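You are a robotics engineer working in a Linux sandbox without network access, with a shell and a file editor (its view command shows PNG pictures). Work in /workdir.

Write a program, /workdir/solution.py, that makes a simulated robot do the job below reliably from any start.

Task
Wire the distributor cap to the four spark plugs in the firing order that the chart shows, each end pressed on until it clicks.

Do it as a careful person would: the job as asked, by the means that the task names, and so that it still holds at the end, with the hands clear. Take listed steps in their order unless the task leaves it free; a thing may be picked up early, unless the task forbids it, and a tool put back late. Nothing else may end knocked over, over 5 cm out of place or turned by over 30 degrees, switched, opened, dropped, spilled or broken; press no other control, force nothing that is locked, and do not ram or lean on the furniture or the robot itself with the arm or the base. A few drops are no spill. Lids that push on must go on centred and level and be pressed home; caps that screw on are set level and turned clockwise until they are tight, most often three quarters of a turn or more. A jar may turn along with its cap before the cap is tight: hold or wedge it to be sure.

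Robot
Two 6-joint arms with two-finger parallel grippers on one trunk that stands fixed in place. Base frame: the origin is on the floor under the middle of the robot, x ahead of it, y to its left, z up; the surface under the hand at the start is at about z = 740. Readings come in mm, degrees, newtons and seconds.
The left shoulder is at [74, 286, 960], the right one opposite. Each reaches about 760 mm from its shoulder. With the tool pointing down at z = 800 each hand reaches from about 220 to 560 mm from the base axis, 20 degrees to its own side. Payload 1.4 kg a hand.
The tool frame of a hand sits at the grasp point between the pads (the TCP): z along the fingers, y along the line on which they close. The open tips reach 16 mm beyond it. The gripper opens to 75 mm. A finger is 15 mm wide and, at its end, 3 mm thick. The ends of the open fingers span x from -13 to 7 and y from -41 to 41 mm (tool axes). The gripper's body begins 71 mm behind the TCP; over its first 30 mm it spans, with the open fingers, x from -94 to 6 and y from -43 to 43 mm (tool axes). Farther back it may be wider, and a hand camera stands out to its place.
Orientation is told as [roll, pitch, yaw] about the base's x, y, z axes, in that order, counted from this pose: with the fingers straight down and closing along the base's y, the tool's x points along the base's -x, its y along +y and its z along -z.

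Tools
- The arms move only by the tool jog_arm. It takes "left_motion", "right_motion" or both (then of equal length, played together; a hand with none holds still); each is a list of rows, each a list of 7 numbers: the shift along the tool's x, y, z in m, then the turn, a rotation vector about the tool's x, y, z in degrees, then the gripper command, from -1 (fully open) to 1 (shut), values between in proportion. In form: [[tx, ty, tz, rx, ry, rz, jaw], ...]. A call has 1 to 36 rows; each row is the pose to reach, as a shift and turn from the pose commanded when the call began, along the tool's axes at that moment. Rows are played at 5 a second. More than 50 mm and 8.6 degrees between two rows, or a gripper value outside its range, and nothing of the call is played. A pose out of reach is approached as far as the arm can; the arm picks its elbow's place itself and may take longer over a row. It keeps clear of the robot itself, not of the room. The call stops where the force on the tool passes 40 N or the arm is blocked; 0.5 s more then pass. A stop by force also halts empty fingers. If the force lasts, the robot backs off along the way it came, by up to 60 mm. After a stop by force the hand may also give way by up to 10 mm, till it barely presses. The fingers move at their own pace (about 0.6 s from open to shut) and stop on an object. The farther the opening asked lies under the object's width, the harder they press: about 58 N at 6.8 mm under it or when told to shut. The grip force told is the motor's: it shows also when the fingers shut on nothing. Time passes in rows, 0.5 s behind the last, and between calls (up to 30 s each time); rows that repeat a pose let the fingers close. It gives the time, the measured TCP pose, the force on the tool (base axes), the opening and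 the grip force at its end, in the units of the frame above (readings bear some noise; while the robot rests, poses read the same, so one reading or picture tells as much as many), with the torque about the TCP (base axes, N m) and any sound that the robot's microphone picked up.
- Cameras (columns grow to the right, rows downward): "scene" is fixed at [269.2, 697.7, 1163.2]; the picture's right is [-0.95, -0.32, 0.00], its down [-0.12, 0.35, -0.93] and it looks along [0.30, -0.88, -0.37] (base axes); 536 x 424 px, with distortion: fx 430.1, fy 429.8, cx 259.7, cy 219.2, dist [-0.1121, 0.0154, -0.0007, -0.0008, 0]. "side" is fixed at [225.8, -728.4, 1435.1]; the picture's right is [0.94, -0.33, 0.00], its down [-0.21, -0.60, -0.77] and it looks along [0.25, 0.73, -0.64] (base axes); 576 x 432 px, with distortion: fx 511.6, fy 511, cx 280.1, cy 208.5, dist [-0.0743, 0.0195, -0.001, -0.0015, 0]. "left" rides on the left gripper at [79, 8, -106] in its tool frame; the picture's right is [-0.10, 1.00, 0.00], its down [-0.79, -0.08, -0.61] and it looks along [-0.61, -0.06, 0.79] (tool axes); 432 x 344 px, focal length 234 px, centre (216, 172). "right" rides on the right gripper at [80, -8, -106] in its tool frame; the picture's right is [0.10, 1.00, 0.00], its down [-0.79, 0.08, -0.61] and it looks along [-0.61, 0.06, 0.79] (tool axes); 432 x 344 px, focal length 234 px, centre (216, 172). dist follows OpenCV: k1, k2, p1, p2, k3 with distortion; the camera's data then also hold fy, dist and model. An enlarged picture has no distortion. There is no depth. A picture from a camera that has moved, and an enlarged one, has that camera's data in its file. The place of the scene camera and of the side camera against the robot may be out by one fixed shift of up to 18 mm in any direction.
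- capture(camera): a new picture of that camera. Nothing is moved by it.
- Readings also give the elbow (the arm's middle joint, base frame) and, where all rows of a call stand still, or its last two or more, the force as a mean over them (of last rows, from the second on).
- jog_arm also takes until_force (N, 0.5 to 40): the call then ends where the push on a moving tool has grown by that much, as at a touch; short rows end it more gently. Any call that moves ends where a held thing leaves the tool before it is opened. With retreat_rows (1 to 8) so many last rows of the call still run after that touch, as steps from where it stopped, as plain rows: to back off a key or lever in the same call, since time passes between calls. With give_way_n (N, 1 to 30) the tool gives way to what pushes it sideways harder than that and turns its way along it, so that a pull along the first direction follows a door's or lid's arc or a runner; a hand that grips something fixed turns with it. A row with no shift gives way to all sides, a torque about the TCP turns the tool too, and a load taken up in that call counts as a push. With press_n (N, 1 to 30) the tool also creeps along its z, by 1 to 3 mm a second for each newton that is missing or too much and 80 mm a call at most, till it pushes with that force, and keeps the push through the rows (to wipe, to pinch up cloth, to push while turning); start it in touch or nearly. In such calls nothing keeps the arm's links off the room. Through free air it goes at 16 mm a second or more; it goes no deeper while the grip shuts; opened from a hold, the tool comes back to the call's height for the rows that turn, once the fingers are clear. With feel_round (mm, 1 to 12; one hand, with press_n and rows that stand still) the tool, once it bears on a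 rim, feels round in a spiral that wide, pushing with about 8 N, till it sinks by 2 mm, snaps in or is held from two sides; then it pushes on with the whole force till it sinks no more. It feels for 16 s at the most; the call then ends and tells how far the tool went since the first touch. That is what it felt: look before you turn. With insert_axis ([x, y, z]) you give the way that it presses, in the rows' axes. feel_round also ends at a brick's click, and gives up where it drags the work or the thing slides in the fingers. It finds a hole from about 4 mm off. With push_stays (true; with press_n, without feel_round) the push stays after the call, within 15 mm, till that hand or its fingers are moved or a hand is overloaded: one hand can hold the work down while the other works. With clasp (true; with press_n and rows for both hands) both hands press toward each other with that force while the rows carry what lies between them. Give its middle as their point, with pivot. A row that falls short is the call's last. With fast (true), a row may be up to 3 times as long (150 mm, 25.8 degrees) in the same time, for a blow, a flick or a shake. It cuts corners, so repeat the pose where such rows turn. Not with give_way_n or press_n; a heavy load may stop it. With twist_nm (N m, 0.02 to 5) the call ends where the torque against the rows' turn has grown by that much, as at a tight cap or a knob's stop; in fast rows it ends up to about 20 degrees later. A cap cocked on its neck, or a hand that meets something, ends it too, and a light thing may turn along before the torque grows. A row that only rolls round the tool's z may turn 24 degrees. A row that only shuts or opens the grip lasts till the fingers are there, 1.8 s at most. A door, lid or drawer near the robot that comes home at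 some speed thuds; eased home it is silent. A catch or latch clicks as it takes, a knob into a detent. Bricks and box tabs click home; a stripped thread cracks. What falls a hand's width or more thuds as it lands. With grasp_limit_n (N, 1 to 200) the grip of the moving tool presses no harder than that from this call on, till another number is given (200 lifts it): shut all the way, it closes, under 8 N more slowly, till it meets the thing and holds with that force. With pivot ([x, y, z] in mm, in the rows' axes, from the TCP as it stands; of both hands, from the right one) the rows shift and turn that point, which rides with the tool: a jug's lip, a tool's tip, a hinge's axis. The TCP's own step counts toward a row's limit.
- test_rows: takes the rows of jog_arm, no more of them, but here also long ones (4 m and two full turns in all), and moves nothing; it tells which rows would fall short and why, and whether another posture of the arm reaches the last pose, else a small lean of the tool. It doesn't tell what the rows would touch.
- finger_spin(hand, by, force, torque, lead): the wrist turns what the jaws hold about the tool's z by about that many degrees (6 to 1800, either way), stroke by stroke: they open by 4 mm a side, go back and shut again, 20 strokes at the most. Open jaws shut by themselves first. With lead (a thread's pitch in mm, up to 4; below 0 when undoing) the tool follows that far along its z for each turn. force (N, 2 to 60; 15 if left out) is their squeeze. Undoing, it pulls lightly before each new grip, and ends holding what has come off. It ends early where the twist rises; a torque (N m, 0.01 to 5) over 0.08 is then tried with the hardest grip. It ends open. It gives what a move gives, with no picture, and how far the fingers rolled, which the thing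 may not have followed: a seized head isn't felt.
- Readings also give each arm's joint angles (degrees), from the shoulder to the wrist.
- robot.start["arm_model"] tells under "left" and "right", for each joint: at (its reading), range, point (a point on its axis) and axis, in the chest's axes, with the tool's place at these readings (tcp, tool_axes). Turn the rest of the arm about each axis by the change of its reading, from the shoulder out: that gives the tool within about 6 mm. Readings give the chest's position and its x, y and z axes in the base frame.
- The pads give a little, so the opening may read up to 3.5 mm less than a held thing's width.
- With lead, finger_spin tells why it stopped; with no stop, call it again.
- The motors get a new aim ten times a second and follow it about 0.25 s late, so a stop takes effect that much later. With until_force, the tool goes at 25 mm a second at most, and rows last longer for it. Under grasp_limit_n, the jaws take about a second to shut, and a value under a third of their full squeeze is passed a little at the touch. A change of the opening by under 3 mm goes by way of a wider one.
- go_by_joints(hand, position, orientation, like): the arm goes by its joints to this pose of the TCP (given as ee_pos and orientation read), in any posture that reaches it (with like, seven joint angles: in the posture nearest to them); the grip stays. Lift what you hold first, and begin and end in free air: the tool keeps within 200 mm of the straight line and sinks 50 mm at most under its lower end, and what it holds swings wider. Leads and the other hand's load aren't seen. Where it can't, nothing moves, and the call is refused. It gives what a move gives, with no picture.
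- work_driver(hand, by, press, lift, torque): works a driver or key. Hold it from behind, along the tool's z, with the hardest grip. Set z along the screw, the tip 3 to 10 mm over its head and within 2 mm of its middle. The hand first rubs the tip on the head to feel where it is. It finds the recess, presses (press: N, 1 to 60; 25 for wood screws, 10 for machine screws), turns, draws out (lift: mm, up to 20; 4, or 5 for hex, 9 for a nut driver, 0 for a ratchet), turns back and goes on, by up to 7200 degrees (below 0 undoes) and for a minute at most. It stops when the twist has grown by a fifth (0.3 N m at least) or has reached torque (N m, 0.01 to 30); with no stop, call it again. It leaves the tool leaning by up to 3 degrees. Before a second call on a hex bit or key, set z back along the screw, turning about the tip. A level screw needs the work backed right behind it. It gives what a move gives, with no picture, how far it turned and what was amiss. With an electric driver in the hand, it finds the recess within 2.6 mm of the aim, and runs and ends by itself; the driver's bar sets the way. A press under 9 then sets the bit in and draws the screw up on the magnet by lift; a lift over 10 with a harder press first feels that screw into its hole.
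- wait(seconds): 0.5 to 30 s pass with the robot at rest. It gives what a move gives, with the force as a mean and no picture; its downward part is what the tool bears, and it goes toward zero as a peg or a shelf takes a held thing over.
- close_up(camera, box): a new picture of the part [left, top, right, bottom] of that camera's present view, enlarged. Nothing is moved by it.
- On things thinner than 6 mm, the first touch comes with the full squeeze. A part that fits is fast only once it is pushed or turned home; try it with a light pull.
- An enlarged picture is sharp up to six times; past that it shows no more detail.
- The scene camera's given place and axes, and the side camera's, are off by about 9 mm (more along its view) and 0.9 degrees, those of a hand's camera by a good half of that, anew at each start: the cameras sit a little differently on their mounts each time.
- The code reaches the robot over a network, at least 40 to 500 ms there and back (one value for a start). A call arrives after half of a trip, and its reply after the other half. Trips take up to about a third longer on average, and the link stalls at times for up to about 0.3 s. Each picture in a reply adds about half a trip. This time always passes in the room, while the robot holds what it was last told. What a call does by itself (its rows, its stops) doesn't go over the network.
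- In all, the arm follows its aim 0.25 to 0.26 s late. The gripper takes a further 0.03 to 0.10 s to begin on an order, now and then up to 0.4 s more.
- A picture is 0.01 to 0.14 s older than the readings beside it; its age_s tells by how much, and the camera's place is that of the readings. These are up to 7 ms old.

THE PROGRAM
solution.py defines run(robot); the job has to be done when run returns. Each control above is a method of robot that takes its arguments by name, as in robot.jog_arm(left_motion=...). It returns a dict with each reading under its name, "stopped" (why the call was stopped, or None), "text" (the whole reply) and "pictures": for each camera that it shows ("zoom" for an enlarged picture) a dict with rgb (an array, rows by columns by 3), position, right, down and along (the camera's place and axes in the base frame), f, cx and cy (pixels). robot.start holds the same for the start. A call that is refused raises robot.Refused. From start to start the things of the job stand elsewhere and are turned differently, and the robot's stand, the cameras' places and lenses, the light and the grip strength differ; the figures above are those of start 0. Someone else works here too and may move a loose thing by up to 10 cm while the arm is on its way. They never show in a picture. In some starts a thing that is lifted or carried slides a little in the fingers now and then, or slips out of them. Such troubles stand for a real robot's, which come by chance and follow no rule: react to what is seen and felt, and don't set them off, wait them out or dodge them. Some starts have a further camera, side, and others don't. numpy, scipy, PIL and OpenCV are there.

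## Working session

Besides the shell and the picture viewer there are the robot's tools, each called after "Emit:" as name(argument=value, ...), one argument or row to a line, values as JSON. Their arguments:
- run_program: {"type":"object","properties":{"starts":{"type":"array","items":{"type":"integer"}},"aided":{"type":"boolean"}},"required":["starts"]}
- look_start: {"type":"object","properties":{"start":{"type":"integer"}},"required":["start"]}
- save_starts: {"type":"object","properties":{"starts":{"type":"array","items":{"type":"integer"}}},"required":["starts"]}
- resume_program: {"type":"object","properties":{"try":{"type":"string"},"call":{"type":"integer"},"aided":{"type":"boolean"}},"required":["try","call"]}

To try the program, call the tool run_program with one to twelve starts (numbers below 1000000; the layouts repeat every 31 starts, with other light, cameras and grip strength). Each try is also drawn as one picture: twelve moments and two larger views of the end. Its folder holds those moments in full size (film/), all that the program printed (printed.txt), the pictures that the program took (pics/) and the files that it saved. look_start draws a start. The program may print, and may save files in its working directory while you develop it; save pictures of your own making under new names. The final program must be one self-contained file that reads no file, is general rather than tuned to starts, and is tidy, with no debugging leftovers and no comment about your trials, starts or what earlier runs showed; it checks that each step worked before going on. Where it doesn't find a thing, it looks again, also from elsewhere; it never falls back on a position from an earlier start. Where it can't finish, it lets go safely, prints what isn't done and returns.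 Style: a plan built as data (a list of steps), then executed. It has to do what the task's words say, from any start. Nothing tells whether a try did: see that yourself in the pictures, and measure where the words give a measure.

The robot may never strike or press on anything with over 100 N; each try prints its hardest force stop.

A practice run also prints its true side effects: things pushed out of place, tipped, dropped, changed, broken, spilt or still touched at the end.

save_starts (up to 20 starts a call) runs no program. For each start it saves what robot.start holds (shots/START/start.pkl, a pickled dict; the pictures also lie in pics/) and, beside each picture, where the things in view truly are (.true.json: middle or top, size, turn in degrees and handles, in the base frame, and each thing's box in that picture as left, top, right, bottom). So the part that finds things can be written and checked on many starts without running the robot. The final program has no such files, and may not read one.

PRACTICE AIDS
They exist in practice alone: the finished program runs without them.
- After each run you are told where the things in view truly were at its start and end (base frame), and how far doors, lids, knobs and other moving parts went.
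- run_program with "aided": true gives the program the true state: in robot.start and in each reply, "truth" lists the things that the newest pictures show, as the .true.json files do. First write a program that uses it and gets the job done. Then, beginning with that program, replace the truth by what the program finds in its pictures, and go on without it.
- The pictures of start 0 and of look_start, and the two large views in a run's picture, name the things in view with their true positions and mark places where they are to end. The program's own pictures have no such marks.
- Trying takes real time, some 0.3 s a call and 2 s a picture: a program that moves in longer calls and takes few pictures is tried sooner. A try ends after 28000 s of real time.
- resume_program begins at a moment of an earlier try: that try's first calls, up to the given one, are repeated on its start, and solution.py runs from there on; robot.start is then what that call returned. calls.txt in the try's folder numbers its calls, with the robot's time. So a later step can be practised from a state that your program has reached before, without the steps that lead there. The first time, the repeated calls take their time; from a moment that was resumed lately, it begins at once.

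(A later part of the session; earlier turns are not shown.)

```bash
cd /workdir; ls; ls dev; wc -l dev/src/*.py; cat solution.py
```

```text
dev
pics
runs
shots
solution.py
start0
view
__pycache__
arch.py
ba0.py
bias.py
bm.py
boards.pkl
body.pkl
build.py
cache
cal.pkl
core.py
dbg.py
dm.py
ed.py
ex.py
exp010.py
exp013.py
exp014.py
fake.py
harness.py
lib.py
mont.py
n.sh
par.json
pr.py
raw.py
refine.py
show.py
snap.py
sol.py
sol_old.py
solution_debug.py
src
src_017
src_020
src_021
src_022
src_023
src_024
src_025
src_old
st.py
surv.pkl
t1.py
t10.py
t11.py
t12.py
t13.py
t14.py
t15.py
t16.py
t17.py
t18.py
t19.py
t2.py
t20.py
t21.py
t22.py
t23.py
t24.py
t25.py
t26.py
t27.py
t28.py
t29.py
t3.py
t30.py
t31.py
t32.py
t33.py
t34.py
t35.py
t36.py
t37.py
t38.py
t39.py
t4.py
t40.py
t41.py
t42.py
t43.py
t44.py
t45.py
t5.py
t6.py
t7.py
t8.py
t9.py
tr.py
  112 dev/src/a_head.py
  248 dev/src/b_vision.py
  210 dev/src/c_models.py
  257 dev/src/d_robot.py
  214 dev/src/e_plan.py
  573 dev/src/f_job.py
 1614 total
import sys; sys.path.insert(0,'/workdir/dev')
import harness
def run(robot): harness.main(robot,snap=('let_go',))
```

```bash
cd /workdir; cat dev/src/f_job.py
```

```text
# ---------------------------------------------------------------- the job

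# Which hand sets an end of a cylinder's lead; the usual, least and greatest bearing of its fingers;
# and how far from the post it comes down, so as to miss the leads that are set.
Stance = namedtuple("Stance", "hand usual least greatest away")
STANCES = {1: {"black": Stance("right", 68, 40, 100, (0, 0)), "orange": Stance("left", -26, -76, 10, (0, 0))},
           3: {"black": Stance("left", -72, -100, -50, (10, 40)), "orange": Stance("right", 20, -10, 76, (-35, -10))},
           4: {"black": Stance("left", -86, -110, -50, (0, 0)), "orange": Stance("right", 20, -10, 80, (-35, -10))},
           2: {"black": Stance("right", 86, 50, 110, (0, -20)), "orange": Stance("left", -22, -48, 10, (-50, -5))}}
# Where a left hand looks at the board from: a place in the board's frame, pitch and yaw.
OUTLOOKS = [((-210, 130, 230), -10, -15), ((-170, 110, 190), -5, -45), ((-170, 70, 200), -45, -35)]
# Where a left hand looks for leads from, round by round: x, y from the cap, z and pitch.
SURVEYS = [[(260, 240, 980, 5), (400, 240, 980, 5)], [(250, 170, 1030, 10), (480, 260, 980, -10), (320, 320, 980, 5)]]
# The slants at which a lying end may be gripped, with their costs: from a steep one it has to be taken anew.
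TABLE_SLANTS = {62: 0, 70: 0.6, 78: 2.2, 84: 4.5, 90: 5, 93: 5.3, 97: 5.7, 105: 6.5, 118: 8}
# The grips that are weighed: slant, spin about the fingers, skew about the vertical and height on the end.
TABLE_GRIPS = grid(list(TABLE_SLANTS), (0, 180), (-20, -10, 0, 10, 20), (19, 23, 31))
CARRY_HEIGHT = 280
PASSING_GAP = {"black": 35, "orange": 70}
HELD_WIDTHS = (12, 19.5)
HANDY_SLANTS = {"black": (50, 86), "orange": (50, 79)}
ENTERED_DEPTH = {"black": 2.8, "orange": 4}
# Where an end is tried, from where its post is seen. Pictures tell least about the distance along the fingers.
ASIDES = [(0, 0), (0, 0), (2.5, 0), (-2.5, 0), (0, 0), (5, 0), (-5, 0)]
TILT_DOUBT = {"black": 8, "orange": 4}
MOST_TROUBLES = 24


def lying(end):
    """An end's frame turned about its axis so that its x points down."""
    return end_pose(place(end, MIDDLE), end[:3, 2])


def other_leg(kind, end):
    """The way from a lying end to the other end of its lead."""
    return np.cross(end[:3, 2], UP) * (1 if kind == "black" else -1)


def between_ends(kind, end):
    """The point midway between a lying end and the other end of its lead."""
    return place(end, MIDDLE) + 23 * other_leg(kind, end)


def covers(kind, end, other):
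    """Whether the loop of a lying end's lead reaches over another end, whose lead would then lift it along."""
    away = place(other, MIDDLE) - between_ends(kind, end)
    return 50 < dot(away, end[:3, 2]) < 165 and abs(dot(away, other_leg(kind, end))) < 38


def apart(end, other):
    return length(place(end, MIDDLE) - place(other, MIDDLE))


def handy(hold):
    """Whether an end is held so that it can be set upright on its post."""
    slant, height = angle_between(hold.end[:3, 2], -UP), inverse(hold.end)[2, 3]
    least, greatest = HANDY_SLANTS[hold.kind]
    return not hold.failed and hold.end[0, 2] < 0 and least < slant < greatest and 18 < height < 30


class Job:
    """The steps of the job. Each checks its result and raises Trouble if it is amiss; each can be repeated."""

    def __init__(self, robot):
        self.rig = Rig(robot)
        self.mover = Mover(self.rig)
        self.holds, self.wired = self.mover.holds, self.mover.wired
        self.boards = {}            # the board's pose as each hand saw it last
        self.bearings = {}
        self.asides = {}            # the places by its post at which each held end has not been tried yet
        self.others = grid((), (), ())      # where the leads lie that were not chosen
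        self.ways = {}              # the way by which each hand has gone down to the board
        self.failed_picks = []      # ends that could not be picked up
        self.variants = {}          # the ways of holding the lead out that have not failed yet, for each hand

    def resting(self, hand):
        return tool_pose((290, 300 * SIDE[hand], 1010))

    def rest(self, hands=HANDS):
        self.mover.travel({hand: self.resting(hand) for hand in hands})

    def find_the_board(self):
        """Finds the board roughly by the fixed cameras, then exactly by each hand, which also calibrates it."""
        rig = self.rig
        fixed = [name for name in rig.robot.start["pictures"] if name not in HANDS]
        for cameras in (fixed, HANDS):
            pictures = [rig.call("capture", camera=name)["pictures"][name] for name in cameras]
            rough, score = find_board([View(picture, balance=white_balance(picture["rgb"])) for picture in pictures])
            rig.forget(*rough)
            if score > 0.3:
                break
        else:
            raise Trouble("no camera shows the board")
        for hand in HANDS:
            rig.sight_fingers(hand, rig.look(hand))
        self.rest()
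        for hand in HANDS[::-1]:
            seen = 0
            for at, pitch, yaw in OUTLOOKS:
                outlook = rig.board() @ tool_pose(np.multiply(at, (1, SIDE[hand], 1)), pitch, SIDE[hand] * yaw)
                if self.mover.leeway(hand, outlook) > 1:
                    self.mover.travel({hand: outlook})
                    seen += rig.sight_board(hand, [rig.look(hand)]) is not None
            self.rest([hand])
            if not seen:
                raise Trouble(f"the {hand} hand did not see the board")

    # ---- picking a lead up

    def survey(self, places):
        """The ends that lie about, as (kind, pose, how plainly it is seen)."""
        found, cap_y = [], self.rig.board()[1, 3]
        for x, y, z, pitch in places:
            self.mover.travel({hand: self.mover.first_in_reach(hand, [
                tool_pose((x - 20 * k, cap_y + SIDE[hand] * (y - 8 * k), z), pitch - 5 * k) for k in range(6)]) for hand in HANDS})
            for hand in HANDS:
                view = self.rig.look(hand)
                found += [(kind, *end) for kind in KINDS for end in self.lying_ends(view, kind)]
        return found

    def loose(self, view, kind, end):
        """Whether what a view shows of an end is not one that is on its post already."""
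        posts = [place(self.rig.board(), post_top(cylinder, kind) + 10 * UP) for cylinder in self.wired]
        return all(angle_between(place(end, MIDDLE) - view.pose[:3, 3], post - view.pose[:3, 3]) > 4 for post in posts)

    def lying_ends(self, view, kind):
        fits = [locate(ENDS[kind], view, end, doubt_of(end, view, 3, 6, 6))
                for end in spot_lying(view, kind) if self.loose(view, kind, end)]
        return [(lying(end), support) for end, support in fits if support > 0.55]

    def grip_on_table(self, cylinder, kind, end):
        """The best way to grip a lying end for a cylinder, as its cost and the tool's pose in the end's frame."""
        hand, (slants, spins, skews, heights) = STANCES[cylinder][kind].hand, TABLE_GRIPS.T
        grips = frame(turn(X_AXIS, skews), heights[:, None] * UP) @ grip(slants, 0) @ frame(turn(UP, spins))
        tools = shift(np.array([0, 30, 60])[:, None, None] * UP) @ shift(-5.5 * end[:3, 0]) @ end @ grips
        _, centres, radii = self.mover.balls(hand, self.mover.posture(hand, tools)[0], 45)
        gaps = (self.mover.distance(centres, SOLIDS[2:], FIRING_ORDER[:FIRING_ORDER.index(cylinder)]) - radii).min((0, -1))
        lack = 4 * np.maximum(3 - self.mover.leeway(hand, tools).min(0), 0) + np.maximum(12 - gaps, 0)
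        costs = np.where(spins, slants / 10 + 4, np.interp(slants, *zip(*TABLE_SLANTS.items())))
        costs += 0.15 * np.abs(skews) + np.abs(heights - MIDDLE[2]) / 3 + lack + 6 * min(self.tries(end), 2) * ramp(gaps, 30, 10)
        return costs.min(), grips[costs.argmin()]

    def tries(self, end):
        """How often picking this end up has failed."""
        return sum(apart(end, other) < 25 for other in self.failed_picks)

    def effort(self, cylinder, kind, end, support):
        """How hard it would be to lift a cylinder's lead by this end."""
        across = max(-SIDE[STANCES[cylinder][kind].hand] * place(inverse(self.rig.board()) @ end, MIDDLE)[1], 0)
        doubt = 4 * self.tries(end) + 20 * max(0.7 - support, 0)
        return self.grip_on_table(cylinder, kind, end)[0] + 3 * (kind == "black") + across / 20 + doubt

    def choose_end(self, cylinder):
        """The end to lift. The leads are dealt out to this cylinder and the later ones so that none is hard to pick up."""
        remaining, ends = FIRING_ORDER[FIRING_ORDER.index(cylinder):], []
        for places in SURVEYS:
            ends += self.survey(places)
            if min([self.effort(cylinder, *seen) for seen in ends], default=np.inf) < 15:
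                break
        efforts = np.array([[self.effort(number, *seen) for number in remaining] for seen in ends]).reshape(-1, len(remaining))
        if efforts[:, 0].min(initial=np.inf) > 60:
            raise Trouble("no loose lead was found within reach")
        centres = np.array([between_ends(kind, end) for kind, end, _ in ends])
        labels = (length(centres[:, None] - centres) < 30).argmax(1)
        leads = [np.flatnonzero(labels == label) for label in np.unique(labels)]
        costs = np.array([efforts[lead].min(0) for lead in leads])
        costs[:, 0] += [25 * any(covers(kind, end, ends[k][1]) for kind, end, _ in ends for k in lead) for lead in leads]
        costs = np.c_[(costs[:, :1] + 8) ** 2 - 1e6, (np.minimum(costs[:, 1:], 50) + 8) ** 2]
        lead = leads[linear_sum_assignment(costs.T)[1][0]]
        self.others = np.delete(centres, lead, 0)
        return ends[lead[efforts[lead, 0].argmin()]][:2]

    def pick_up(self, cylinder):
        if self.holds:
            return
        kind, end = self.choose_end(cylinder)
        self.variants = {holder: list(VARIANTS) for holder in HANDS}
        try:
            self.take_lying_end(cylinder, kind, end)
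        except Trouble:
            self.failed_picks.append(end)
            raise
        self.lift(STANCES[cylinder][kind].hand)

    def take_lying_end(self, cylinder, kind, end):
        rig, hand = self.rig, STANCES[cylinder][kind].hand
        rig.openings[hand] = OPENING
        tool = end @ self.grip_on_table(cylinder, kind, end)[1]
        above = self.mover.first_in_reach(hand, [shift(rise * UP) @ tool for rise in (110, 90, 70)])
        self.mover.travel({hand: above, OTHER[hand]: self.resting(OTHER[hand])})
        view = rig.look(hand)
        ends = [seen for seen, _ in self.lying_ends(view, kind) if apart(seen, end) < 40]
        if not ends:
            raise Trouble(f"the {kind} end is no longer where it was seen")
        end = min(ends, key=partial(apart, end))
        cost, hold = self.grip_on_table(cylinder, kind, end)
        if cost > 45:
            raise Trouble(f"there is no room to grip the {kind} end")
        left, right = room_beside(view, end)
        rig.openings[hand] = left + right
        hold = shift((-5.5, (left - right) / 2, 0)) @ hold
        self.mover.travel({hand: shift(60 * UP) @ end @ hold}, pace=30)
        rig.move({hand: shift(35 * UP) @ end @ hold}, within=3)
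        end = self.look_closely(hand, kind, end)
        rig.move({hand: shift(10 * UP) @ end @ hold}, within=1.5)
        rig.move({hand: end @ hold}, pace=8, touching=True)
        self.shut_on(hand, kind, end, other_leg(kind, end))

    def look_closely(self, hand, kind, end):
        """Finds an end anew near its last place, or a little farther off if it has moved."""
        def near(guess):
            view = self.rig.zoom(hand, place(guess, MIDDLE), 2.3)
            return measure(ENDS, kind, view, guess, doubt_of(guess, view, 6, 10, TILT_DOUBT[kind]))

        fits, middle = [near(end)], place(end, MIDDLE)
        if fits[0][1] < 0.65:
            view = self.rig.look(hand)
            spots = spot_lying(view, kind) if middle[2] < TABLE + 40 else spot_hanging(view, kind, middle)
            fits += [near(shift(place(spotted, MIDDLE) - middle) @ end) for spotted in spots if apart(spotted, end) < 45]
        end, support = max(fits, key=lambda found: found[1])
        if support < 0.5:
            raise Trouble(f"the {kind} end is not seen well from close by")
        return lying(end)

    def shut_on(self, hand, kind, end, beside):
        to_tool = inverse(self.rig.tool(hand))
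        self.rig.set_jaws({hand: 0})
        held = centred(to_tool @ end)
        self.holds[hand] = Hold(kind, held, held, rotate(to_tool, beside))
        self.check_holds()

    def lost(self):
        return [hand for hand in self.holds if not HELD_WIDTHS[0] < self.rig.width(hand) < HELD_WIDTHS[1]]

    def check_holds(self):
        for hand in self.lost():
            raise Trouble(f"the {hand} hand does not hold the {self.holds[hand].kind} end")

    def lift(self, hand):
        """Lifts a lying end and tips it up, so that the lead leaves the table without being dragged."""
        rig, held = self.rig, self.holds[hand].end
        end = rig.tool(hand) @ held
        ahead = unit(end[:3, 2] * [1, 1, 0])
        rig.move({hand: self.mover.first_in_reach(hand, [shift(70 * UP + far * ahead) @ rig.tool(hand) for far in (15, 0)])}, pace=20)
        ends = [frame(turn(np.cross(ahead, UP), tip) @ end[:3, :3], end[:3, 3] + 230 * UP + far * ahead)
                for tip in (45, 30, 15, 0) for far in (70, 35, 0)]
        rig.move({hand: self.mover.first_in_reach(hand, ends @ inverse(held), 5)}, pace=25)
        self.check_holds()

    # ---- getting an end into each hand

    def share(self, cylinder):
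        """The free hand takes the hanging end; a hand whose grip is unfit for the board takes its end anew."""
        for _ in range(4):
            awkward = [hand for hand, hold in self.holds.items() if not (handy(hold) and self.choose_bearing(cylinder, hold.kind))]
            if len(self.holds) == 2 and not awkward:
                return
            if len(self.holds) == 2:
                self.open_and_leave(awkward[:1])
                self.retire(awkward[0])
            holder, = self.holds
            variant = self.next_variant(holder)
            self.take_hanging_end(holder, *self.present(holder, variant))
            self.variants[holder].insert(0, variant)
        raise Trouble("the lead was not gripped well")

    def next_variant(self, holder):
        """The next way of holding the lead out that there is room for; without one, the lead is laid down."""
        self.holds[holder], self.rig.openings[OTHER[holder]] = self.holds[holder]._replace(miss=np.zeros((2, 3))), 55
        while self.variants[holder]:
            variant = self.variants[holder].pop(0)
            if self.mover.meeting(holder, variant)[-1] < 2.5:
                return variant
        self.lay_down()
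        raise Trouble("the hanging end could not be taken, so the lead was laid down")

    def present(self, holder, variant):
        """Holds the lead out to the free hand; returns the hanging end and the bearing and slant to take it at."""
< truncated lines 279-297 >
...as to sit."""
        rig, taker, kind = self.rig, OTHER[holder], OTHER[self.holds[holder].kind]
        rig.openings[taker] = 46
        for distance, slack in ((80, 0), (40, 0), (0, 0), (0, 0.5), (0, 1)):
            rig.move({taker: grip_in_air(place(end, MIDDLE), end[:3, 2], bearing, slant) @ back(distance)}, pace=18)
            end = self.look_closely(taker, kind, end)
            held = inverse(rig.tool(taker)) @ end
            errors = np.r_[place(held, MIDDLE), angle_between(held[:3, 2], -UP) - slant]
            if (np.abs(errors) < np.array([6, 11, 5, 4]) + slack * np.array([2, 3, 6, 6])).all():
                break
        else:
            raise Trouble(f"the hanging {kind} end did not come between the fingers")
        across = np.cross(end[:3, 2], (rig.tool(holder) - end)[:3, 3])
        self.shut_on(taker, kind, end, unit(np.cross(across, end[:3, 2])))

    def find_hanging_end(self, holder):
        """The pose of the hanging end, from both hands' cameras or, failing that, from one."""
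        tool, hold = self.rig.tool(holder), self.holds[holder]
        kind, expected, sightings = OTHER[hold.kind], hanging_end(tool, hold)[0], []
        for hand in HANDS:
            view = self.rig.look(hand)
            fits = [locate(ENDS[kind], view, end, doubt_of(end, view, 4, 30, 10))
                    for end in spot_hanging(view, kind, expected) if self.loose(view, kind, end)]
            sightings.append([(view.pose[:3, 3], end, support) for end, support in fits
                              if support > 0.4 and length(place(end, MIDDLE) - expected) < 130])
            plain = [place(end, MIDDLE) - eye for eye, end, support in sightings[-1] if support > 0.78]
            if any(angle_between(plain[0], ray) > 4 for ray in plain):
                self.rest([OTHER[holder]])
                self.lay_down()
                raise Trouble("a second lead came along, so both were laid down")
        pairs = [(one[2] + other[2], *triangulate(*one[:2], *other[:2])) for one in sightings[0] for other in sightings[1]]
        pairs = [(support - miss / 30, end) for support, end, miss in pairs if miss < 25]
        if pairs:
            return max(pairs, key=lambda pair: pair[0])[1]
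        eye, end, support = max(sum(sightings, []), key=lambda sighting: sighting[2], default=(None, None, 0))
        if support < 0.55:
            raise Trouble(f"the hanging {kind} end was not seen")
        normal = unit(np.cross(place(end, MIDDLE) - eye, end[:3, 2]))
        axis = hanging_end(tool, hold._replace(miss=np.zeros((2, 3))))[1]
        return end_pose(place(end, MIDDLE), unit(axis - normal * dot(normal, axis)))

    def open_and_leave(self, hands):
        rig = self.rig
        for hand in hands:
            self.holds.pop(hand, None)
        rig.set_jaws(dict.fromkeys(hands, 34))
        if any(rig.width(hand) < 24 for hand in hands):
            rig.set_jaws(dict.fromkeys(hands, 40))
        rig.move({hand: self.mover.first_in_reach(hand, [rig.tool(hand) @ back(far) for far in (50, 44, 38, 32)])
                  for hand in hands}, pace=18, touching=True)

    def retire(self, hand):
        """Draws an empty hand back from the lead that the other holds, and takes it to its resting place."""
        backs = [self.rig.tool(hand) @ back(far) for far in (70, 50, 30, 0)]
        self.rig.move({hand: self.mover.first_in_reach(hand, backs)}, pace=20, touching=True)
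        self.rest([hand])

    # ---- setting its ends

    def over_post(self, cylinder, kind, gap, aside=(0, 0)):
        """The tool's pose that holds an end upright, `gap` mm over its post and `aside` from it in the end's axes."""
        hand = STANCES[cylinder][kind].hand
        post = self.boards.get(hand, self.rig.board()) @ frame(turn(UP, self.bearings[kind]), post_top(cylinder, kind))
        return post @ shift((*aside, gap)) @ inverse(self.holds[hand].end)

    def tip(self, cylinder, kind):
        """Where a held end's tip is, from the top of its post and in the axes of `over_post`."""
        hand = STANCES[cylinder][kind].hand
        held = self.holds[hand].end
        return (inverse(self.over_post(cylinder, kind, 0) @ held) @ self.rig.tool(hand) @ held)[:3, 3]

    def way_down(self, cylinder, kind):
        """Tool poses that lead down beside the leads that are set, and then in over the post."""
        away = shift(rotate(self.rig.board(), (*STANCES[cylinder][kind].away, 0)))
        high, low = (self.over_post(cylinder, kind, gap) for gap in (CARRY_HEIGHT - POST_TOP[kind], PASSING_GAP[kind]))
        return [away @ high, away @ low, low]

    def choose_bearing(self, cylinder, kind):
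        """Turns a hand's stance so that the arm has room to move and to press; tells whether there is such room."""
        hand, usual, least, greatest, _ = STANCES[cylinder][kind]
        self.bearings[kind] = bearings = np.arange(least, greatest + 1, 2)
        tools = np.array([*self.way_down(cylinder, kind), self.over_post(cylinder, kind, -SEATED_DEPTH[kind])])
        leeways, (forces, gaps) = self.mover.leeway(hand, tools).min(0), self.mover.force_for(hand, tools[-1], 22)
        best = np.argmax(np.minimum(leeways, 10) + np.minimum(gaps, 5) - 1.5 * length(forces[:, :2]) - np.abs(bearings - usual) / 8)
        self.bearings[kind] = bearings[best]
        return leeways[best] > -5 and gaps[best] > -12

    def carry(self, cylinder):
        ways = {stance.hand: self.way_down(cylinder, kind) for kind, stance in STANCES[cylinder].items()}
        self.mover.travel({hand: way[0] for hand, way in ways.items()}, pace=28)
        self.check_holds()
        self.ways, self.asides = ways, {kind: iter(ASIDES) for kind in KINDS}
        for stage in (1, 2):
            self.rig.move({hand: way[stage] for hand, way in ways.items()}, pace=22)
        self.rig.move({stance.hand: self.over_post(cylinder, kind, 25) for kind, stance in STANCES[cylinder].items()}, pace=18)
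        self.check_holds()

    def line_up(self, cylinder, kind):
        """Measures the board and the held end in the same pictures."""
        rig, hand = self.rig, STANCES[cylinder][kind].hand
        hold = self.holds[hand]
        views = [rig.look(hand), rig.zoom(hand, place(rig.tool(hand) @ hold.end, (0, 0, 12)), 2.2)]
        board = rig.sight_board(hand, views, self.wired)
        if board is not None:
            self.boards[hand] = board
        if hand not in self.boards:
            raise Trouble("the board was not recognised from close by")
        end, support = measure(HELD_ENDS, kind, views[1], rig.tool(hand) @ hold.gripped, scatter_of(2, 0.8, 3, 2.5, 5, 0.01))
        if support < 0.3:
            raise self.bad_grip(hand, "is not seen between the fingers")
        self.holds[hand] = hold._replace(end=inverse(rig.tool(hand)) @ end)
        if not handy(self.holds[hand]):
            raise self.bad_grip(hand, "sits badly between the fingers")

    def bad_grip(self, hand, what):
        """The trouble with a held end, which will be taken anew."""
        self.holds[hand] = self.holds[hand]._replace(failed=True)
        return Trouble(f"the {self.holds[hand].kind} end {what}")

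    def on_post(self, cylinder, kind, least, most):
        """Whether a held end is in line with its post and has gone onto it by between `least` and `most`."""
        tip = self.tip(cylinder, kind)
        return length(tip[:2]) < 5.5 and least < -tip[2] < most

    def enter(self, cylinder, kind):
        """Lowers an end until it has sunk onto its post; where it rests on the rim, tries a little aside."""
        rig, hand = self.rig, STANCES[cylinder][kind].hand
        gaps, pushes = np.array([(3, 0), (2, 0), (1, 0), (0, 0.5), (-2, 1), (-4, 2), (-5, 3), (-6, 4), (-6, 4), (-6, 4)]).T
        for aside in self.asides[kind]:
            rig.move({hand: self.over_post(cylinder, kind, 6, aside)}, pace=8, within=3)
            self.line_up(cylinder, kind)
            if length(self.tip(cylinder, kind)[:2] - aside) > 4:
                continue
            path = np.array([self.over_post(cylinder, kind, gap, aside) for gap in gaps])
            rig.play({hand: path}, -pushes[:, None] * UP, touching=True)
            self.check_holds()
            if self.on_post(cylinder, kind, ENTERED_DEPTH[kind], SEATED_DEPTH[kind] + 2):
                return
        raise self.bad_grip(hand, "did not go home on its post")

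    def press(self, cylinder, kind):
        """Presses an end home; one that does not click is drawn off and set on again."""
        while not (self.on_post(cylinder, kind, 1, SEATED_DEPTH[kind] + 2) and self.clicks(cylinder, kind)):
            self.pull_off(STANCES[cylinder][kind].hand)
            self.enter(cylinder, kind)

    def clicks(self, cylinder, kind):
        """Presses an end, rocking it if need be. Tells whether it was heard to snap, or is home and bears a light pull."""
        rig, hand, depth = self.rig, STANCES[cylinder][kind].hand, SEATED_DEPTH[kind]
        held, aside = self.holds[hand].end, self.tip(cylinder, kind)[:2]
        for push, lean in ((19, 0), (24, -7), (24, 7), (29, 0)):
            home = self.over_post(cylinder, kind, -depth, aside) @ held @ frame(turn(Y_AXIS, lean)) @ inverse(held)
            forces = np.array([0.5, 1, 1, 1])[:, None] * self.mover.force_for(hand, home, push)[0]
            heard = rig.play({hand: np.array([home] * 4)}, forces, touching=True)
            heard += rig.play({hand: np.array([home] * 2)}, touching=True)
            if "snap" in heard:
                return True
        rig.play({hand: np.array([home] * 4)}, 4 * UP, touching=True)
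        fast = self.on_post(cylinder, kind, depth - 2.5, depth + 2.5)
        rig.play({hand: np.array([rig.tool(hand)] * 2)}, touching=True)
        return fast

    def let_go(self, cylinder):
        if cylinder not in self.wired:
            self.wired.append(cylinder)
            self.open_and_leave(HANDS)
        self.withdraw()

    def withdraw(self):
        """Takes the hands up from the board the way they came; empty ones keep back from the posts."""
        ways, self.ways, self.boards = self.ways, {}, {}
        for stage in (2, 1, 0) if ways else ():
            goals = {hand: way[stage] if hand in self.holds else self.mover.first_in_reach(hand, [way[stage] @ back(far) for far in (40, 20, 0)])
                     for hand, way in ways.items()}
            self.rig.move(goals, pace=25, touching=True)

    def rise(self, hands, height):
        """Takes hands straight up to a height over the table, or as far as they reach."""
        rig, shares = self.rig, np.array([1, 0.8, 0.6, 0.4, 0.2])[:, None]
        rig.move({hand: self.mover.first_in_reach(hand, shift(shares * max(TABLE + height - rig.tool(hand)[2, 3], 0) * UP) @ rig.tool(hand), 0)
                  for hand in hands}, pace=25, touching=True)

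    # ---- when something goes wrong

    def pull_off(self, hand):
        """Draws a held end up off its post, no harder than is needed."""
        rig, hold = self.rig, self.holds[hand]
        tool = rig.tool(hand)
        for pull in (5, 10, 15, 20, 25):
            if (rig.tool(hand) @ hold.end)[2, 3] > rig.board()[2, 3] + POST_TOP[hold.kind] + 2:
                return
            rig.play({hand: np.array([tool] * 4)}, pull * UP, touching=True)

    def recover(self):
        """Opens hands that have lost their end, and brings the lead and the hands back into free air."""
        rig, lost = self.rig, self.lost()
        for hand in lost:
            del self.holds[hand]
        if lost:
            rig.set_jaws(dict.fromkeys(lost, 45))
        if self.ways:
            for hand in self.holds:
                self.pull_off(hand)
            self.withdraw()
        if len(self.holds) == 1:
            self.retire(OTHER[next(iter(self.holds))])
        self.rise(self.holds or HANDS, 330 if self.holds else 230)

    def lay_down(self):
        """Puts a held lead back on the table beside the board, away from the other leads."""
        rig, hand = self.rig, next(iter(self.holds))
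        if OTHER[hand] in self.holds:
            self.open_and_leave([OTHER[hand]])
        places = grid((310, 260, 370), rig.board()[1, 3] + SIDE[hand] * np.array([230, 190, 270]), (TABLE + 24,))
        places = sorted(places, key=lambda at: -length((at - self.others) * [0.5, 1, 0]).min(initial=90))
        held, ends = self.holds[hand].end, [end_pose(at, turn(UP, yaw) @ X_AXIS) for at in places for yaw in (0, 30, -30, 60, -60)]
        down = self.mover.first_in_reach(hand, ends @ inverse(held))
        self.mover.travel({hand: shift(200 * UP) @ down, OTHER[hand]: self.resting(OTHER[hand])})
        rig.move({hand: down}, pace=20, touching=True)
        if self.holds[hand].kind == "black":
            self.failed_picks.append(down @ held)
        self.open_and_leave([hand])
        self.rise([hand], 230)

    def give_up(self):
        """Lays a held lead down, lets go and takes the hands away, as far as each of these can be done."""
        with suppress(Trouble):
            self.recover()
        with suppress(Trouble):
            if self.holds:
                self.lay_down()
        with suppress(Trouble):
            self.holds.clear()
            self.rig.set_jaws(dict.fromkeys(HANDS, OPENING))
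            self.rest()


Step = namedtuple("Step", "action cylinder kind", defaults=[None, None])


def make_plan():
    """The job as a list of steps."""
    plan = [Step("find_the_board")]
    for cylinder in FIRING_ORDER:
        plan += [Step(action, cylinder) for action in ("pick_up", "share", "carry")]
        plan += [Step(action, cylinder, kind) for action in ("line_up", "enter", "press") for kind in KINDS]
        plan += [Step("let_go", cylinder)]
    return plan + [Step("rest")]


def execute(job, plan):
    """Does the steps in turn. After trouble it goes back to the first step for that cylinder."""
    at, upset, troubles = 0, False, Counter()
    while at < len(plan):
        step = plan[at]
        try:
            if upset:
                job.recover()
            getattr(job, step.action)(*(argument for argument in step[1:] if argument))
            at, upset = at + 1, False
        except Trouble as trouble:
            print(" ".join(str(part) for part in step if part) + f": {trouble}")
            upset, troubles[step.cylinder] = True, troubles[step.cylinder] + 1
            if troubles[step.cylinder] > MOST_TROUBLES:
                raise
            while at and step.cylinder and step.action != "let_go" and plan[at - 1].cylinder == step.cylinder:
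                at -= 1


def run(robot):
    job = Job(robot)
    try:
        execute(job, make_plan())
    except Trouble:
        job.give_up()
    missing = [str(cylinder) for cylinder in FIRING_ORDER if cylinder not in job.wired]
    print("Not wired: cylinder " + ", ".join(missing) if missing else "All four leads are on.")
```

```bash
cd /workdir; sed -n 275,300p dev/src/f_job.py; cat dev/src/a_head.py
```

```text
        raise Trouble("the hanging end could not be taken, so the lead was laid down")

    def present(self, holder, variant):
        """Holds the lead out to the free hand; returns the hanging end and the bearing and slant to take it at."""
        rig, taker, hold = self.rig, OTHER[holder], self.holds[holder]
        meeting, holding, taking, cost = self.mover.meeting(holder, variant)
        self.mover.travel({holder: holding}, pace=30)
        for _ in range(3):
            self.mover.travel({holder: holding, taker: taking @ back(110)}, pace=30)
            rig.call("wait", seconds=1.2)
            self.check_holds()
            end, tool = self.find_hanging_end(holder), rig.tool(holder)
            miss = np.array([place(end, MIDDLE), end[:3, 2]]) - hanging_end(tool, hold)
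            self.holds[holder] = hold._replace(miss=miss @ level(tool @ hold.end)[:3, :3])
            before, (meeting, holding, taking, cost) = meeting, self.mover.meeting(holder, variant, meeting)
            if cost > 5:
                raise Trouble("there is no room to take the hanging end")
            if length(meeting[:5] - before[:5]) < 15:
                break
        return end, meeting[4] + meeting[5], meeting[6]

    def take_hanging_end(self, holder, end, bearing, slant):
        """Comes up to the hanging end in stages; the longer it dodges, the less exactly it has to sit."""
        rig, taker, kind = self.rig, OTHER[holder], OTHER[self.holds[holder].kind]
        rig.openings[taker] = 46
        for distance, slack in ((80, 0), (40, 0), (0, 0), (0, 0.5), (0, 1)):
"""Wires a distributor cap to four spark plugs, with both hands and by the hands' cameras.

One hand lifts a lead by one end and the other takes the hanging end. Both carry the lead over
the board, and each lines its end up with its post and presses until the end is heard to snap.
Lengths are in mm, angles in degrees and forces in newtons; poses are 4 x 4 matrices.
"""
import re
from collections import Counter, namedtuple
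from contextlib import suppress
from functools import partial

import cv2
import numpy as np
from scipy.optimize import linear_sum_assignment
from scipy.spatial.transform import Rotation

X_AXIS, Y_AXIS, UP = np.eye(3)
HANDS = ("left", "right")
KINDS = ("black", "orange")
OTHER = {"left": "right", "right": "left", "black": "orange", "orange": "black"}
SIDE = {"left": 1, "right": -1}
TABLE = 740.0


class Trouble(Exception):
    """A step did not work."""


# ---------------------------------------------------------------- geometry

def length(v):
    return np.linalg.norm(v, axis=-1)


def unit(v):
    return np.asarray(v, float) / np.maximum(length(v), 1e-9)[..., None]


def dot(a, b):
    return (a * b).sum(-1)


def turn(axis, degrees):
    """Rotation matrices about an axis."""
    vectors = np.nan_to_num(np.radians(np.asarray(degrees, float))[..., None] * axis)
    return Rotation.from_rotvec(vectors.reshape(-1, 3)).as_matrix().reshape(vectors.shape + (3,))


def angle_between(a, b):
    return np.degrees(np.arccos(np.clip(dot(unit(a), unit(b)), -1, 1)))


def angle_about(axis, a, b):
    """The signed angle from a to b, seen along an axis."""
    return np.degrees(np.arctan2(dot(axis, np.cross(a, b)), dot(a, b) - dot(a, axis) * dot(b, axis)))


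def heading(v):
    return angle_about(UP, X_AXIS, v)


def frame(rotation=np.eye(3), origin=(0, 0, 0)):
    pose = np.zeros(np.broadcast_shapes(np.shape(rotation)[:-2], np.shape(origin)[:-1]) + (4, 4))
    pose[..., :3, :3], pose[..., :3, 3], pose[..., 3, 3] = rotation, origin, 1
    return pose


def shift(by):
    return frame(origin=by)


def inverse(pose):
    return np.linalg.inv(pose)


def rotate(pose, vectors):
    return (pose[..., :3, :3] @ np.asarray(vectors, float)[..., None])[..., 0]


def place(pose, points):
    return rotate(pose, points) + pose[..., :3, 3]


def nudge(step):
    """Pose of a step: three shifts, then a rotation vector."""
    return frame(turn(step[3:], 1), step[:3])


def step_of(pose):
    return np.r_[pose[:3, 3], np.degrees(Rotation.from_matrix(pose[:3, :3]).as_rotvec())]


def squared_up(columns):
    u, _, v = np.linalg.svd(np.array(columns, float).T)
    return u @ v


def tool_pose(position, pitch=0, yaw=0, roll=0):
    """Tool pose in the robot's own terms; a negative pitch points the fingers ahead."""
    return frame(turn(UP, yaw) @ turn(Y_AXIS, pitch) @ turn(X_AXIS, roll) @ np.diag([-1.0, 1, -1]), position)


def grid(*axes):
    return np.stack(np.meshgrid(*axes, indexing="ij"), -1).reshape(-1, len(axes)).astype(float)


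def ramp(x, low, high):
    return np.clip((x - low) / (high - low), 0, 1)


def scatter_of(*sigmas):
    return np.diag(np.square(np.array(sigmas, float)))
```

```bash
cd /workdir; cat dev/src/b_vision.py
```

```text
# ---------------------------------------------------------------- pictures and shapes

def likeness(rgb, colour):
    """How well each pixel matches a named colour, from 0 to 1."""
    r, g, b = (rgb[..., k] + 3 for k in range(3))
    top, low = np.maximum(np.maximum(r, g), b), np.minimum(np.minimum(r, g), b)
    purity, hue = (top - low) / top, (g - b) / np.maximum(r - b, 1)
    if colour == "red":
        return ramp(r / g, 1.35, 1.7) * ramp(hue, 0.3, 0.2) * ramp(r, 14, 24)
    if colour == "orange":
        return ramp(r / g, 1.4, 1.7) * ramp(hue, 0.12, 0.2) * ramp(purity, 0.65, 0.77) * ramp(r, 25, 40)
    if colour == "orange dimmed":
        return np.maximum(likeness(rgb, "orange"), 0.5 * ramp(r / g, 1.55, 1.8) * ramp(r, 12, 20))
    if colour == "orange shaded":
        return np.maximum(likeness(rgb, "orange dimmed"), ramp(top, 60, 40))
    if colour == "yellow":
        return ramp(r / g, 1.55, 1.4) * ramp(g / b, 2.0, 2.7) * ramp(r, 12, 22)
    if colour == "blue":
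        return ramp(b / r, 1.3, 1.8) * ramp(b, 18, 30)
    if colour == "white":
        return ramp(purity, 0.28, 0.16) * ramp(top, 60, 90)
    if colour == "black":
        return ramp(top, 85, 60) * ramp(top - low, 26, 14)
    if colour == "grey":
        return ramp(top, 130, 95) * ramp(purity, 0.4, 0.25)
    if colour == "brass":
        return ramp(r / b, 1.3, 1.7)
    return np.ones_like(r)


def white_balance(rgb):
    """Gains that give the table, which fills much of the picture, its known colour."""
    r, g, b = (rgb[..., k] + 1.0 for k in range(3))
    table = (r > 60) & (r / g > 0.93) & (r / g < 1.3) & (g / b > 1.15) & (g / b < 1.6)
    return np.array([128, 117, 88]) / np.median(rgb[table], 0) if table.mean() > 0.05 else np.ones(3)


class View:
    """A picture with its lens; `pose` takes camera axes to the world."""

    def __init__(self, picture, pose=None, balance=1.0):
        rgb = cv2.GaussianBlur(picture["rgb"].astype(np.float32) * np.float32(balance), (0, 0), 0.7)
        self.glare = cv2.GaussianBlur(ramp(np.float32(picture["rgb"].min(2)), 205, 225), (0, 0), min(picture["f"] / 30, 20))
        self.rgb = np.maximum(rgb - 40 * self.glare[..., None], 0)
        self.size = np.array(self.rgb.shape[1::-1])
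        self.focal = np.array([picture["f"], picture.get("fy", picture["f"])])
        self.centre = np.array([picture["cx"], picture["cy"]]) - 0.5
        self.dist = np.array(picture.get("dist", np.zeros(5)), float)
        told = frame(squared_up([picture[k] for k in ("right", "down", "along")]), picture["position"])
        self.pose = told if pose is None else pose

    def project(self, points):
        local = (points - self.pose[:3, 3]) @ self.pose[:3, :3]
        flat = local[..., :2] / np.maximum(local[..., 2:], 1e-3)
        r2 = np.minimum((flat ** 2).sum(-1, keepdims=True), 2)
        return flat * (1 + self.dist[0] * r2 + self.dist[1] * r2 ** 2) * self.focal + self.centre

    def rays(self, pixels):
        flat = seen = (np.asarray(pixels, float) - self.centre) / self.focal
        for _ in range(4 if self.dist.any() else 0):
            r2 = (flat ** 2).sum(-1, keepdims=True)
            flat = seen / (1 + self.dist[0] * r2 + self.dist[1] * r2 ** 2)
        return np.concatenate([flat, np.ones_like(flat[..., :1])], -1) @ self.pose[:3, :3].T

    def shows(self, pixels, margin=0):
        return ((pixels >= margin) & (pixels <= self.size - 1 - margin)).all(-1)

    def colours(self, pixels):
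        table = np.clip(pixels, -9, 9999).astype(np.float32).reshape(-1, pixels.shape[-2], 2)
        found = cv2.remap(self.rgb, table, None, cv2.INTER_LINEAR, borderMode=cv2.BORDER_REPLICATE)
        return found.reshape(pixels.shape[:-1] + (3,))

    def read(self, image, pixels):
        """The values of an image of this view's size at pixels; zero outside."""
        column, row = np.moveaxis(np.clip(pixels + 0.5, 0, self.size - 1).astype(int), -1, 0)
        return image[row, column] * self.shows(pixels)

    def edge_profile(self, pixels, normals, colours, reach):
        """Along each normal, pixel by pixel, how much it looks like the border of that colour."""
        steps = np.arange(-reach - 4, reach + 5)
        line = pixels[:, None] + steps[:, None] * normals[:, None]
        rgb = self.colours(line)
        tone = rgb ** 0.75
        slope = np.linalg.norm(tone[:, 2:] - tone[:, :-2], axis=-1)
        match = np.zeros(rgb.shape[:2])
        for colour in set(colours):
            match[colours == colour] = likeness(rgb[colours == colour], colour)
        inner = np.max([match[:, 2:-6], match[:, 1:-7], match[:, :-8]], 0)
        outer = np.minimum(match[:, 6:-2], match[:, 7:-1])
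        cable = likeness(rgb, "yellow")
        cable[np.isin(colours, ("brass", "yellow", "orange dimmed"))] = 0
        clear = 1 - np.maximum(cable[:, 2:-6], cable[:, 6:-2])
        before, here, after = slope[:, 2:-4], slope[:, 3:-3], slope[:, 4:-2]
        peak = (here >= before) & (here > after) & self.shows(line[:, 4:-4], 2)
        score = peak * ramp(here, 0.7, 2.5) * (here / (here + 3)) * inner * (1 - 0.6 * outer) * clear
        exact = steps[4:-4] + 0.5 * (after - before) / np.maximum(2 * here - before - after, 1e-3)
        return score, exact


class Shape:
    """A rigid body made of upright cone sections and boxes, each of one colour.

    A piece whose colour begins with a dash hides what is behind it, but its own outline is not used.
    """

    def __init__(self, turned, boxes=()):
        cones = [(colour, (x, y, z0, z1, r0, r1)) for colour, (x, y), profile in turned
                 for (z0, r0), (z1, r1) in zip(profile, profile[1:]) if z1 > z0]
        self.cones = np.array([c for _, c in cones], float).reshape(-1, 6)
        self.boxes = np.array([b for _, *b in boxes], float).reshape(-1, 2, 3)
        names = [c for c, _ in cones] + [b[0] for b in boxes] + ["-none"]
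        self.colours = np.array([name.lstrip("-") for name in names])
        self.outlined = self.colours == names
        self.paints = np.array([colour.split()[0] for colour in self.colours])

    def hit(self, eye, rays):
        """Index of the piece that each ray meets first, or -1."""
        x, y, z0, z1, r0, r1 = self.cones.T
        dx, dy, dz = (rays[:, k:k + 1] + 1e-9 for k in range(3))
        ox, oy, taper = eye[0] - x, eye[1] - y, (r1 - r0) / (z1 - z0)
        radius = r0 + taper * (eye[2] - z0)
        a = dx ** 2 + dy ** 2 - (taper * dz) ** 2
        b = ox * dx + oy * dy - radius * taper * dz
        root = b ** 2 - a * (ox ** 2 + oy ** 2 - radius ** 2)
        t = (-b - np.sqrt(np.maximum(root, 0))) / a
        z = eye[2] + t * dz
        depth = np.where((root > 0) & (t > 0) & (z > z0) & (z < z1), t, np.inf)
        for level, r in ((z0, r0), (z1, r1)):
            t = (level - eye[2]) / dz
            depth = np.minimum(depth, np.where((t > 0) & (np.hypot(ox + t * dx, oy + t * dy) < r), t, np.inf))
        t = (self.boxes - eye) / (rays[:, None, None] + 1e-9)
        enter, leave = t.min(2).max(-1), t.max(2).min(-1)
        depth = np.c_[depth, np.where((enter < leave) & (enter > 0), enter, np.inf)]
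        return np.where(np.isfinite(depth.min(1)), depth.argmin(1), -1)

    def curves(self, eye, gap):
        """Points, tangents and pieces of all curves that may show as an outline from `eye`."""
        found = []

        def line(piece, a, b):
            count = int(np.linalg.norm(b - a) / (gap * np.linalg.norm((a + b) / 2 - eye)) + 0.5)
            along = (np.arange(count)[:, None] + 0.5) / max(count, 1)
            found.append((a + along * (b - a), np.tile(unit(b - a), (count, 1)), np.full(count, piece)))

        for piece, (x, y, z0, z1, r0, r1) in enumerate(self.cones):
            for z, r in ((z0, r0), (z1, r1)):
                count = int(2 * np.pi * r / (gap * np.linalg.norm(eye - (x, y, z)))) + 1
                angle = np.arange(count) * 2 * np.pi / count
                cos, sin, zero = np.cos(angle), np.sin(angle), np.zeros(count)
                found.append((np.c_[x + r * cos, y + r * sin, z + zero], np.c_[-sin, cos, zero], np.full(count, piece)))
            graze = (r0 + (r1 - r0) * (eye[2] - z0) / (z1 - z0)) / np.hypot(eye[0] - x, eye[1] - y)
            for side in (-1, 1) if abs(graze) < 1 else ():
                angle = np.arctan2(eye[1] - y, eye[0] - x) + side * np.arccos(graze)
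                out = np.array([np.cos(angle), np.sin(angle), 0])
                line(piece, (x, y, z0) + r0 * out, (x, y, z1) + r1 * out)
        for piece, box in enumerate(self.boxes, len(self.cones)):
            for corner in np.ndindex(2, 2, 2):
                for axis in np.flatnonzero(np.array(corner) == 0):
                    line(piece, box[corner, (0, 1, 2)], box[corner + (np.arange(3) == axis), (0, 1, 2)])
        return [np.concatenate(part) for part in zip(*found)]

    def outline(self, view, pose, spacing=5):
        """Visible outline points in the shape's frame, their outward picture normals and colours."""
        back = inverse(pose)
        eye = place(back, view.pose[:3, 3])
        points, tangents, pieces = self.curves(eye, spacing / view.focal[0])
        pixels = view.project(place(pose, points))
        along = view.project(place(pose, points + 0.2 * tangents)) - pixels
        scale = 0.2 * view.focal[0] / np.linalg.norm(points - eye, axis=1)
        keep = view.shows(pixels, 3) & (np.linalg.norm(along, axis=1) > 0.3 * scale)
        keep &= self.outlined[pieces]
        points, pieces, pixels = points[keep], pieces[keep], pixels[keep]
        normals = unit(along[keep]) @ np.array([[0, 1], [-1, 0]])
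        one, other = (self.hit(eye, view.rays(pixels + s * normals) @ back[:3, :3].T) for s in (-0.3, 0.3))
        inward = (one == pieces) & (self.paints[other] != self.paints[pieces])
        outward = (other == pieces) & (self.paints[one] != self.paints[pieces])
        on_cable = self.colours[np.where(inward, other, one)] == "yellow"
        normals[inward == on_cable] *= -1
        keep = inward | outward
        return points[keep], normals[keep], np.where(on_cable, "yellow", self.colours[pieces])[keep]


def match_edges(view, world, normals, colours, reach):
    """For outline points, the offset in pixels to the likeliest edge and how much it counts."""
    score, exact = view.edge_profile(view.project(world), normals, colours, reach)
    best = (score * np.exp(-0.5 * (exact / (0.8 * reach)) ** 2)).argmax(1)
    rows = np.arange(len(best))
    return exact[rows, best], ramp(score[rows, best], 0.05, 0.4)


def fit(shape, moved, views, scatter, reaches, step=np.zeros(6)):
    """Fits a shape's outline to views. `moved(step)` is its pose, `scatter` the prior covariance of the step.

    Returns the step, its covariance and the share of the outline that lies on edges.
    """
    prior = np.linalg.inv(scatter)
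    for reach in reaches:
        terms = []
        for view in views:
            points, normals, colours = shape.outline(view, moved(step))
            if len(points):
                world = place(moved(step), points)
                offset, weight = match_edges(view, world, normals, colours, reach)
                terms.append((view, points, normals, (view.project(world) * normals).sum(1) + offset, weight))
        if not terms:
            return step, scatter, 0.0
        found = np.concatenate([t[4] for t in terms])

        def misses(by):
            at = moved(by)
            return np.concatenate([(v.project(place(at, p)) * n).sum(1) - goal for v, p, n, goal, _ in terms])

        for width in (0.5, 0.35, 0.25, 0.2):
            miss = misses(step)
            slopes = np.array([(misses(step + 0.01 * e) - miss) / 0.01 for e in np.eye(6)]).T
            noise = max(0.6, width * reach)
            weight = found / (1 + (miss / noise) ** 2) ** 2 / (2 * noise) ** 2
            certainty = slopes.T @ (slopes * weight[:, None]) + prior
            step = step - np.linalg.solve(certainty, slopes.T @ (weight * miss) + prior @ step)
    return step, np.linalg.inv(certainty), (found * (np.abs(misses(step)) < 1.2)).mean()


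def search(shape, moved, view, scatter, blurs):
    """Rough placing of a shape: random steps, narrowed to those whose outline parts the colours best."""
    chance = np.random.default_rng(0)
    mean, spread, prior = np.zeros(6), 1.7 * scatter, np.linalg.inv(scatter)
    likes = {colour: likeness(view.rgb, colour) for colour in set(shape.colours) - {"other", "metal", "none"}}
    for blur in blurs:
        trials = chance.multivariate_normal(mean, spread, 800)
        points, normals, colours = shape.outline(view, moved(mean), 7)
        pixels = view.project(place(moved(mean), points))
        slopes = np.array([view.project(place(moved(mean + 0.1 * e), points)) - pixels for e in np.eye(6)]) / 0.1
        at = pixels + np.tensordot(trials - mean, slopes, 1)
        score, count = np.zeros(len(trials)), 1
        for colour in likes.keys() & set(colours):
            own, soft = colours == colour, cv2.GaussianBlur(likes[colour], (0, 0), 0.6 * blur)
            inner, outer = (cv2.remap(soft, (at[:, own] + s * normals[own]).astype(np.float32), None,
                                      cv2.INTER_LINEAR, borderMode=cv2.BORDER_REPLICATE) for s in (-blur, blur))
            score, count = score + (inner - outer).sum(1), count + own.sum()
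        best = trials[np.argsort(0.002 * (trials @ prior * trials).sum(1) - score / count)[:40]]
        mean, spread = best.mean(0), 1.5 * np.cov(best.T) + 0.0004 * scatter
    return mean


def stepping(pose, pivot):
    """The poses that `pose` takes when steps are made in the axes of `pivot`."""
    rest = inverse(pivot) @ pose
    return lambda step: pivot @ nudge(step) @ rest
```

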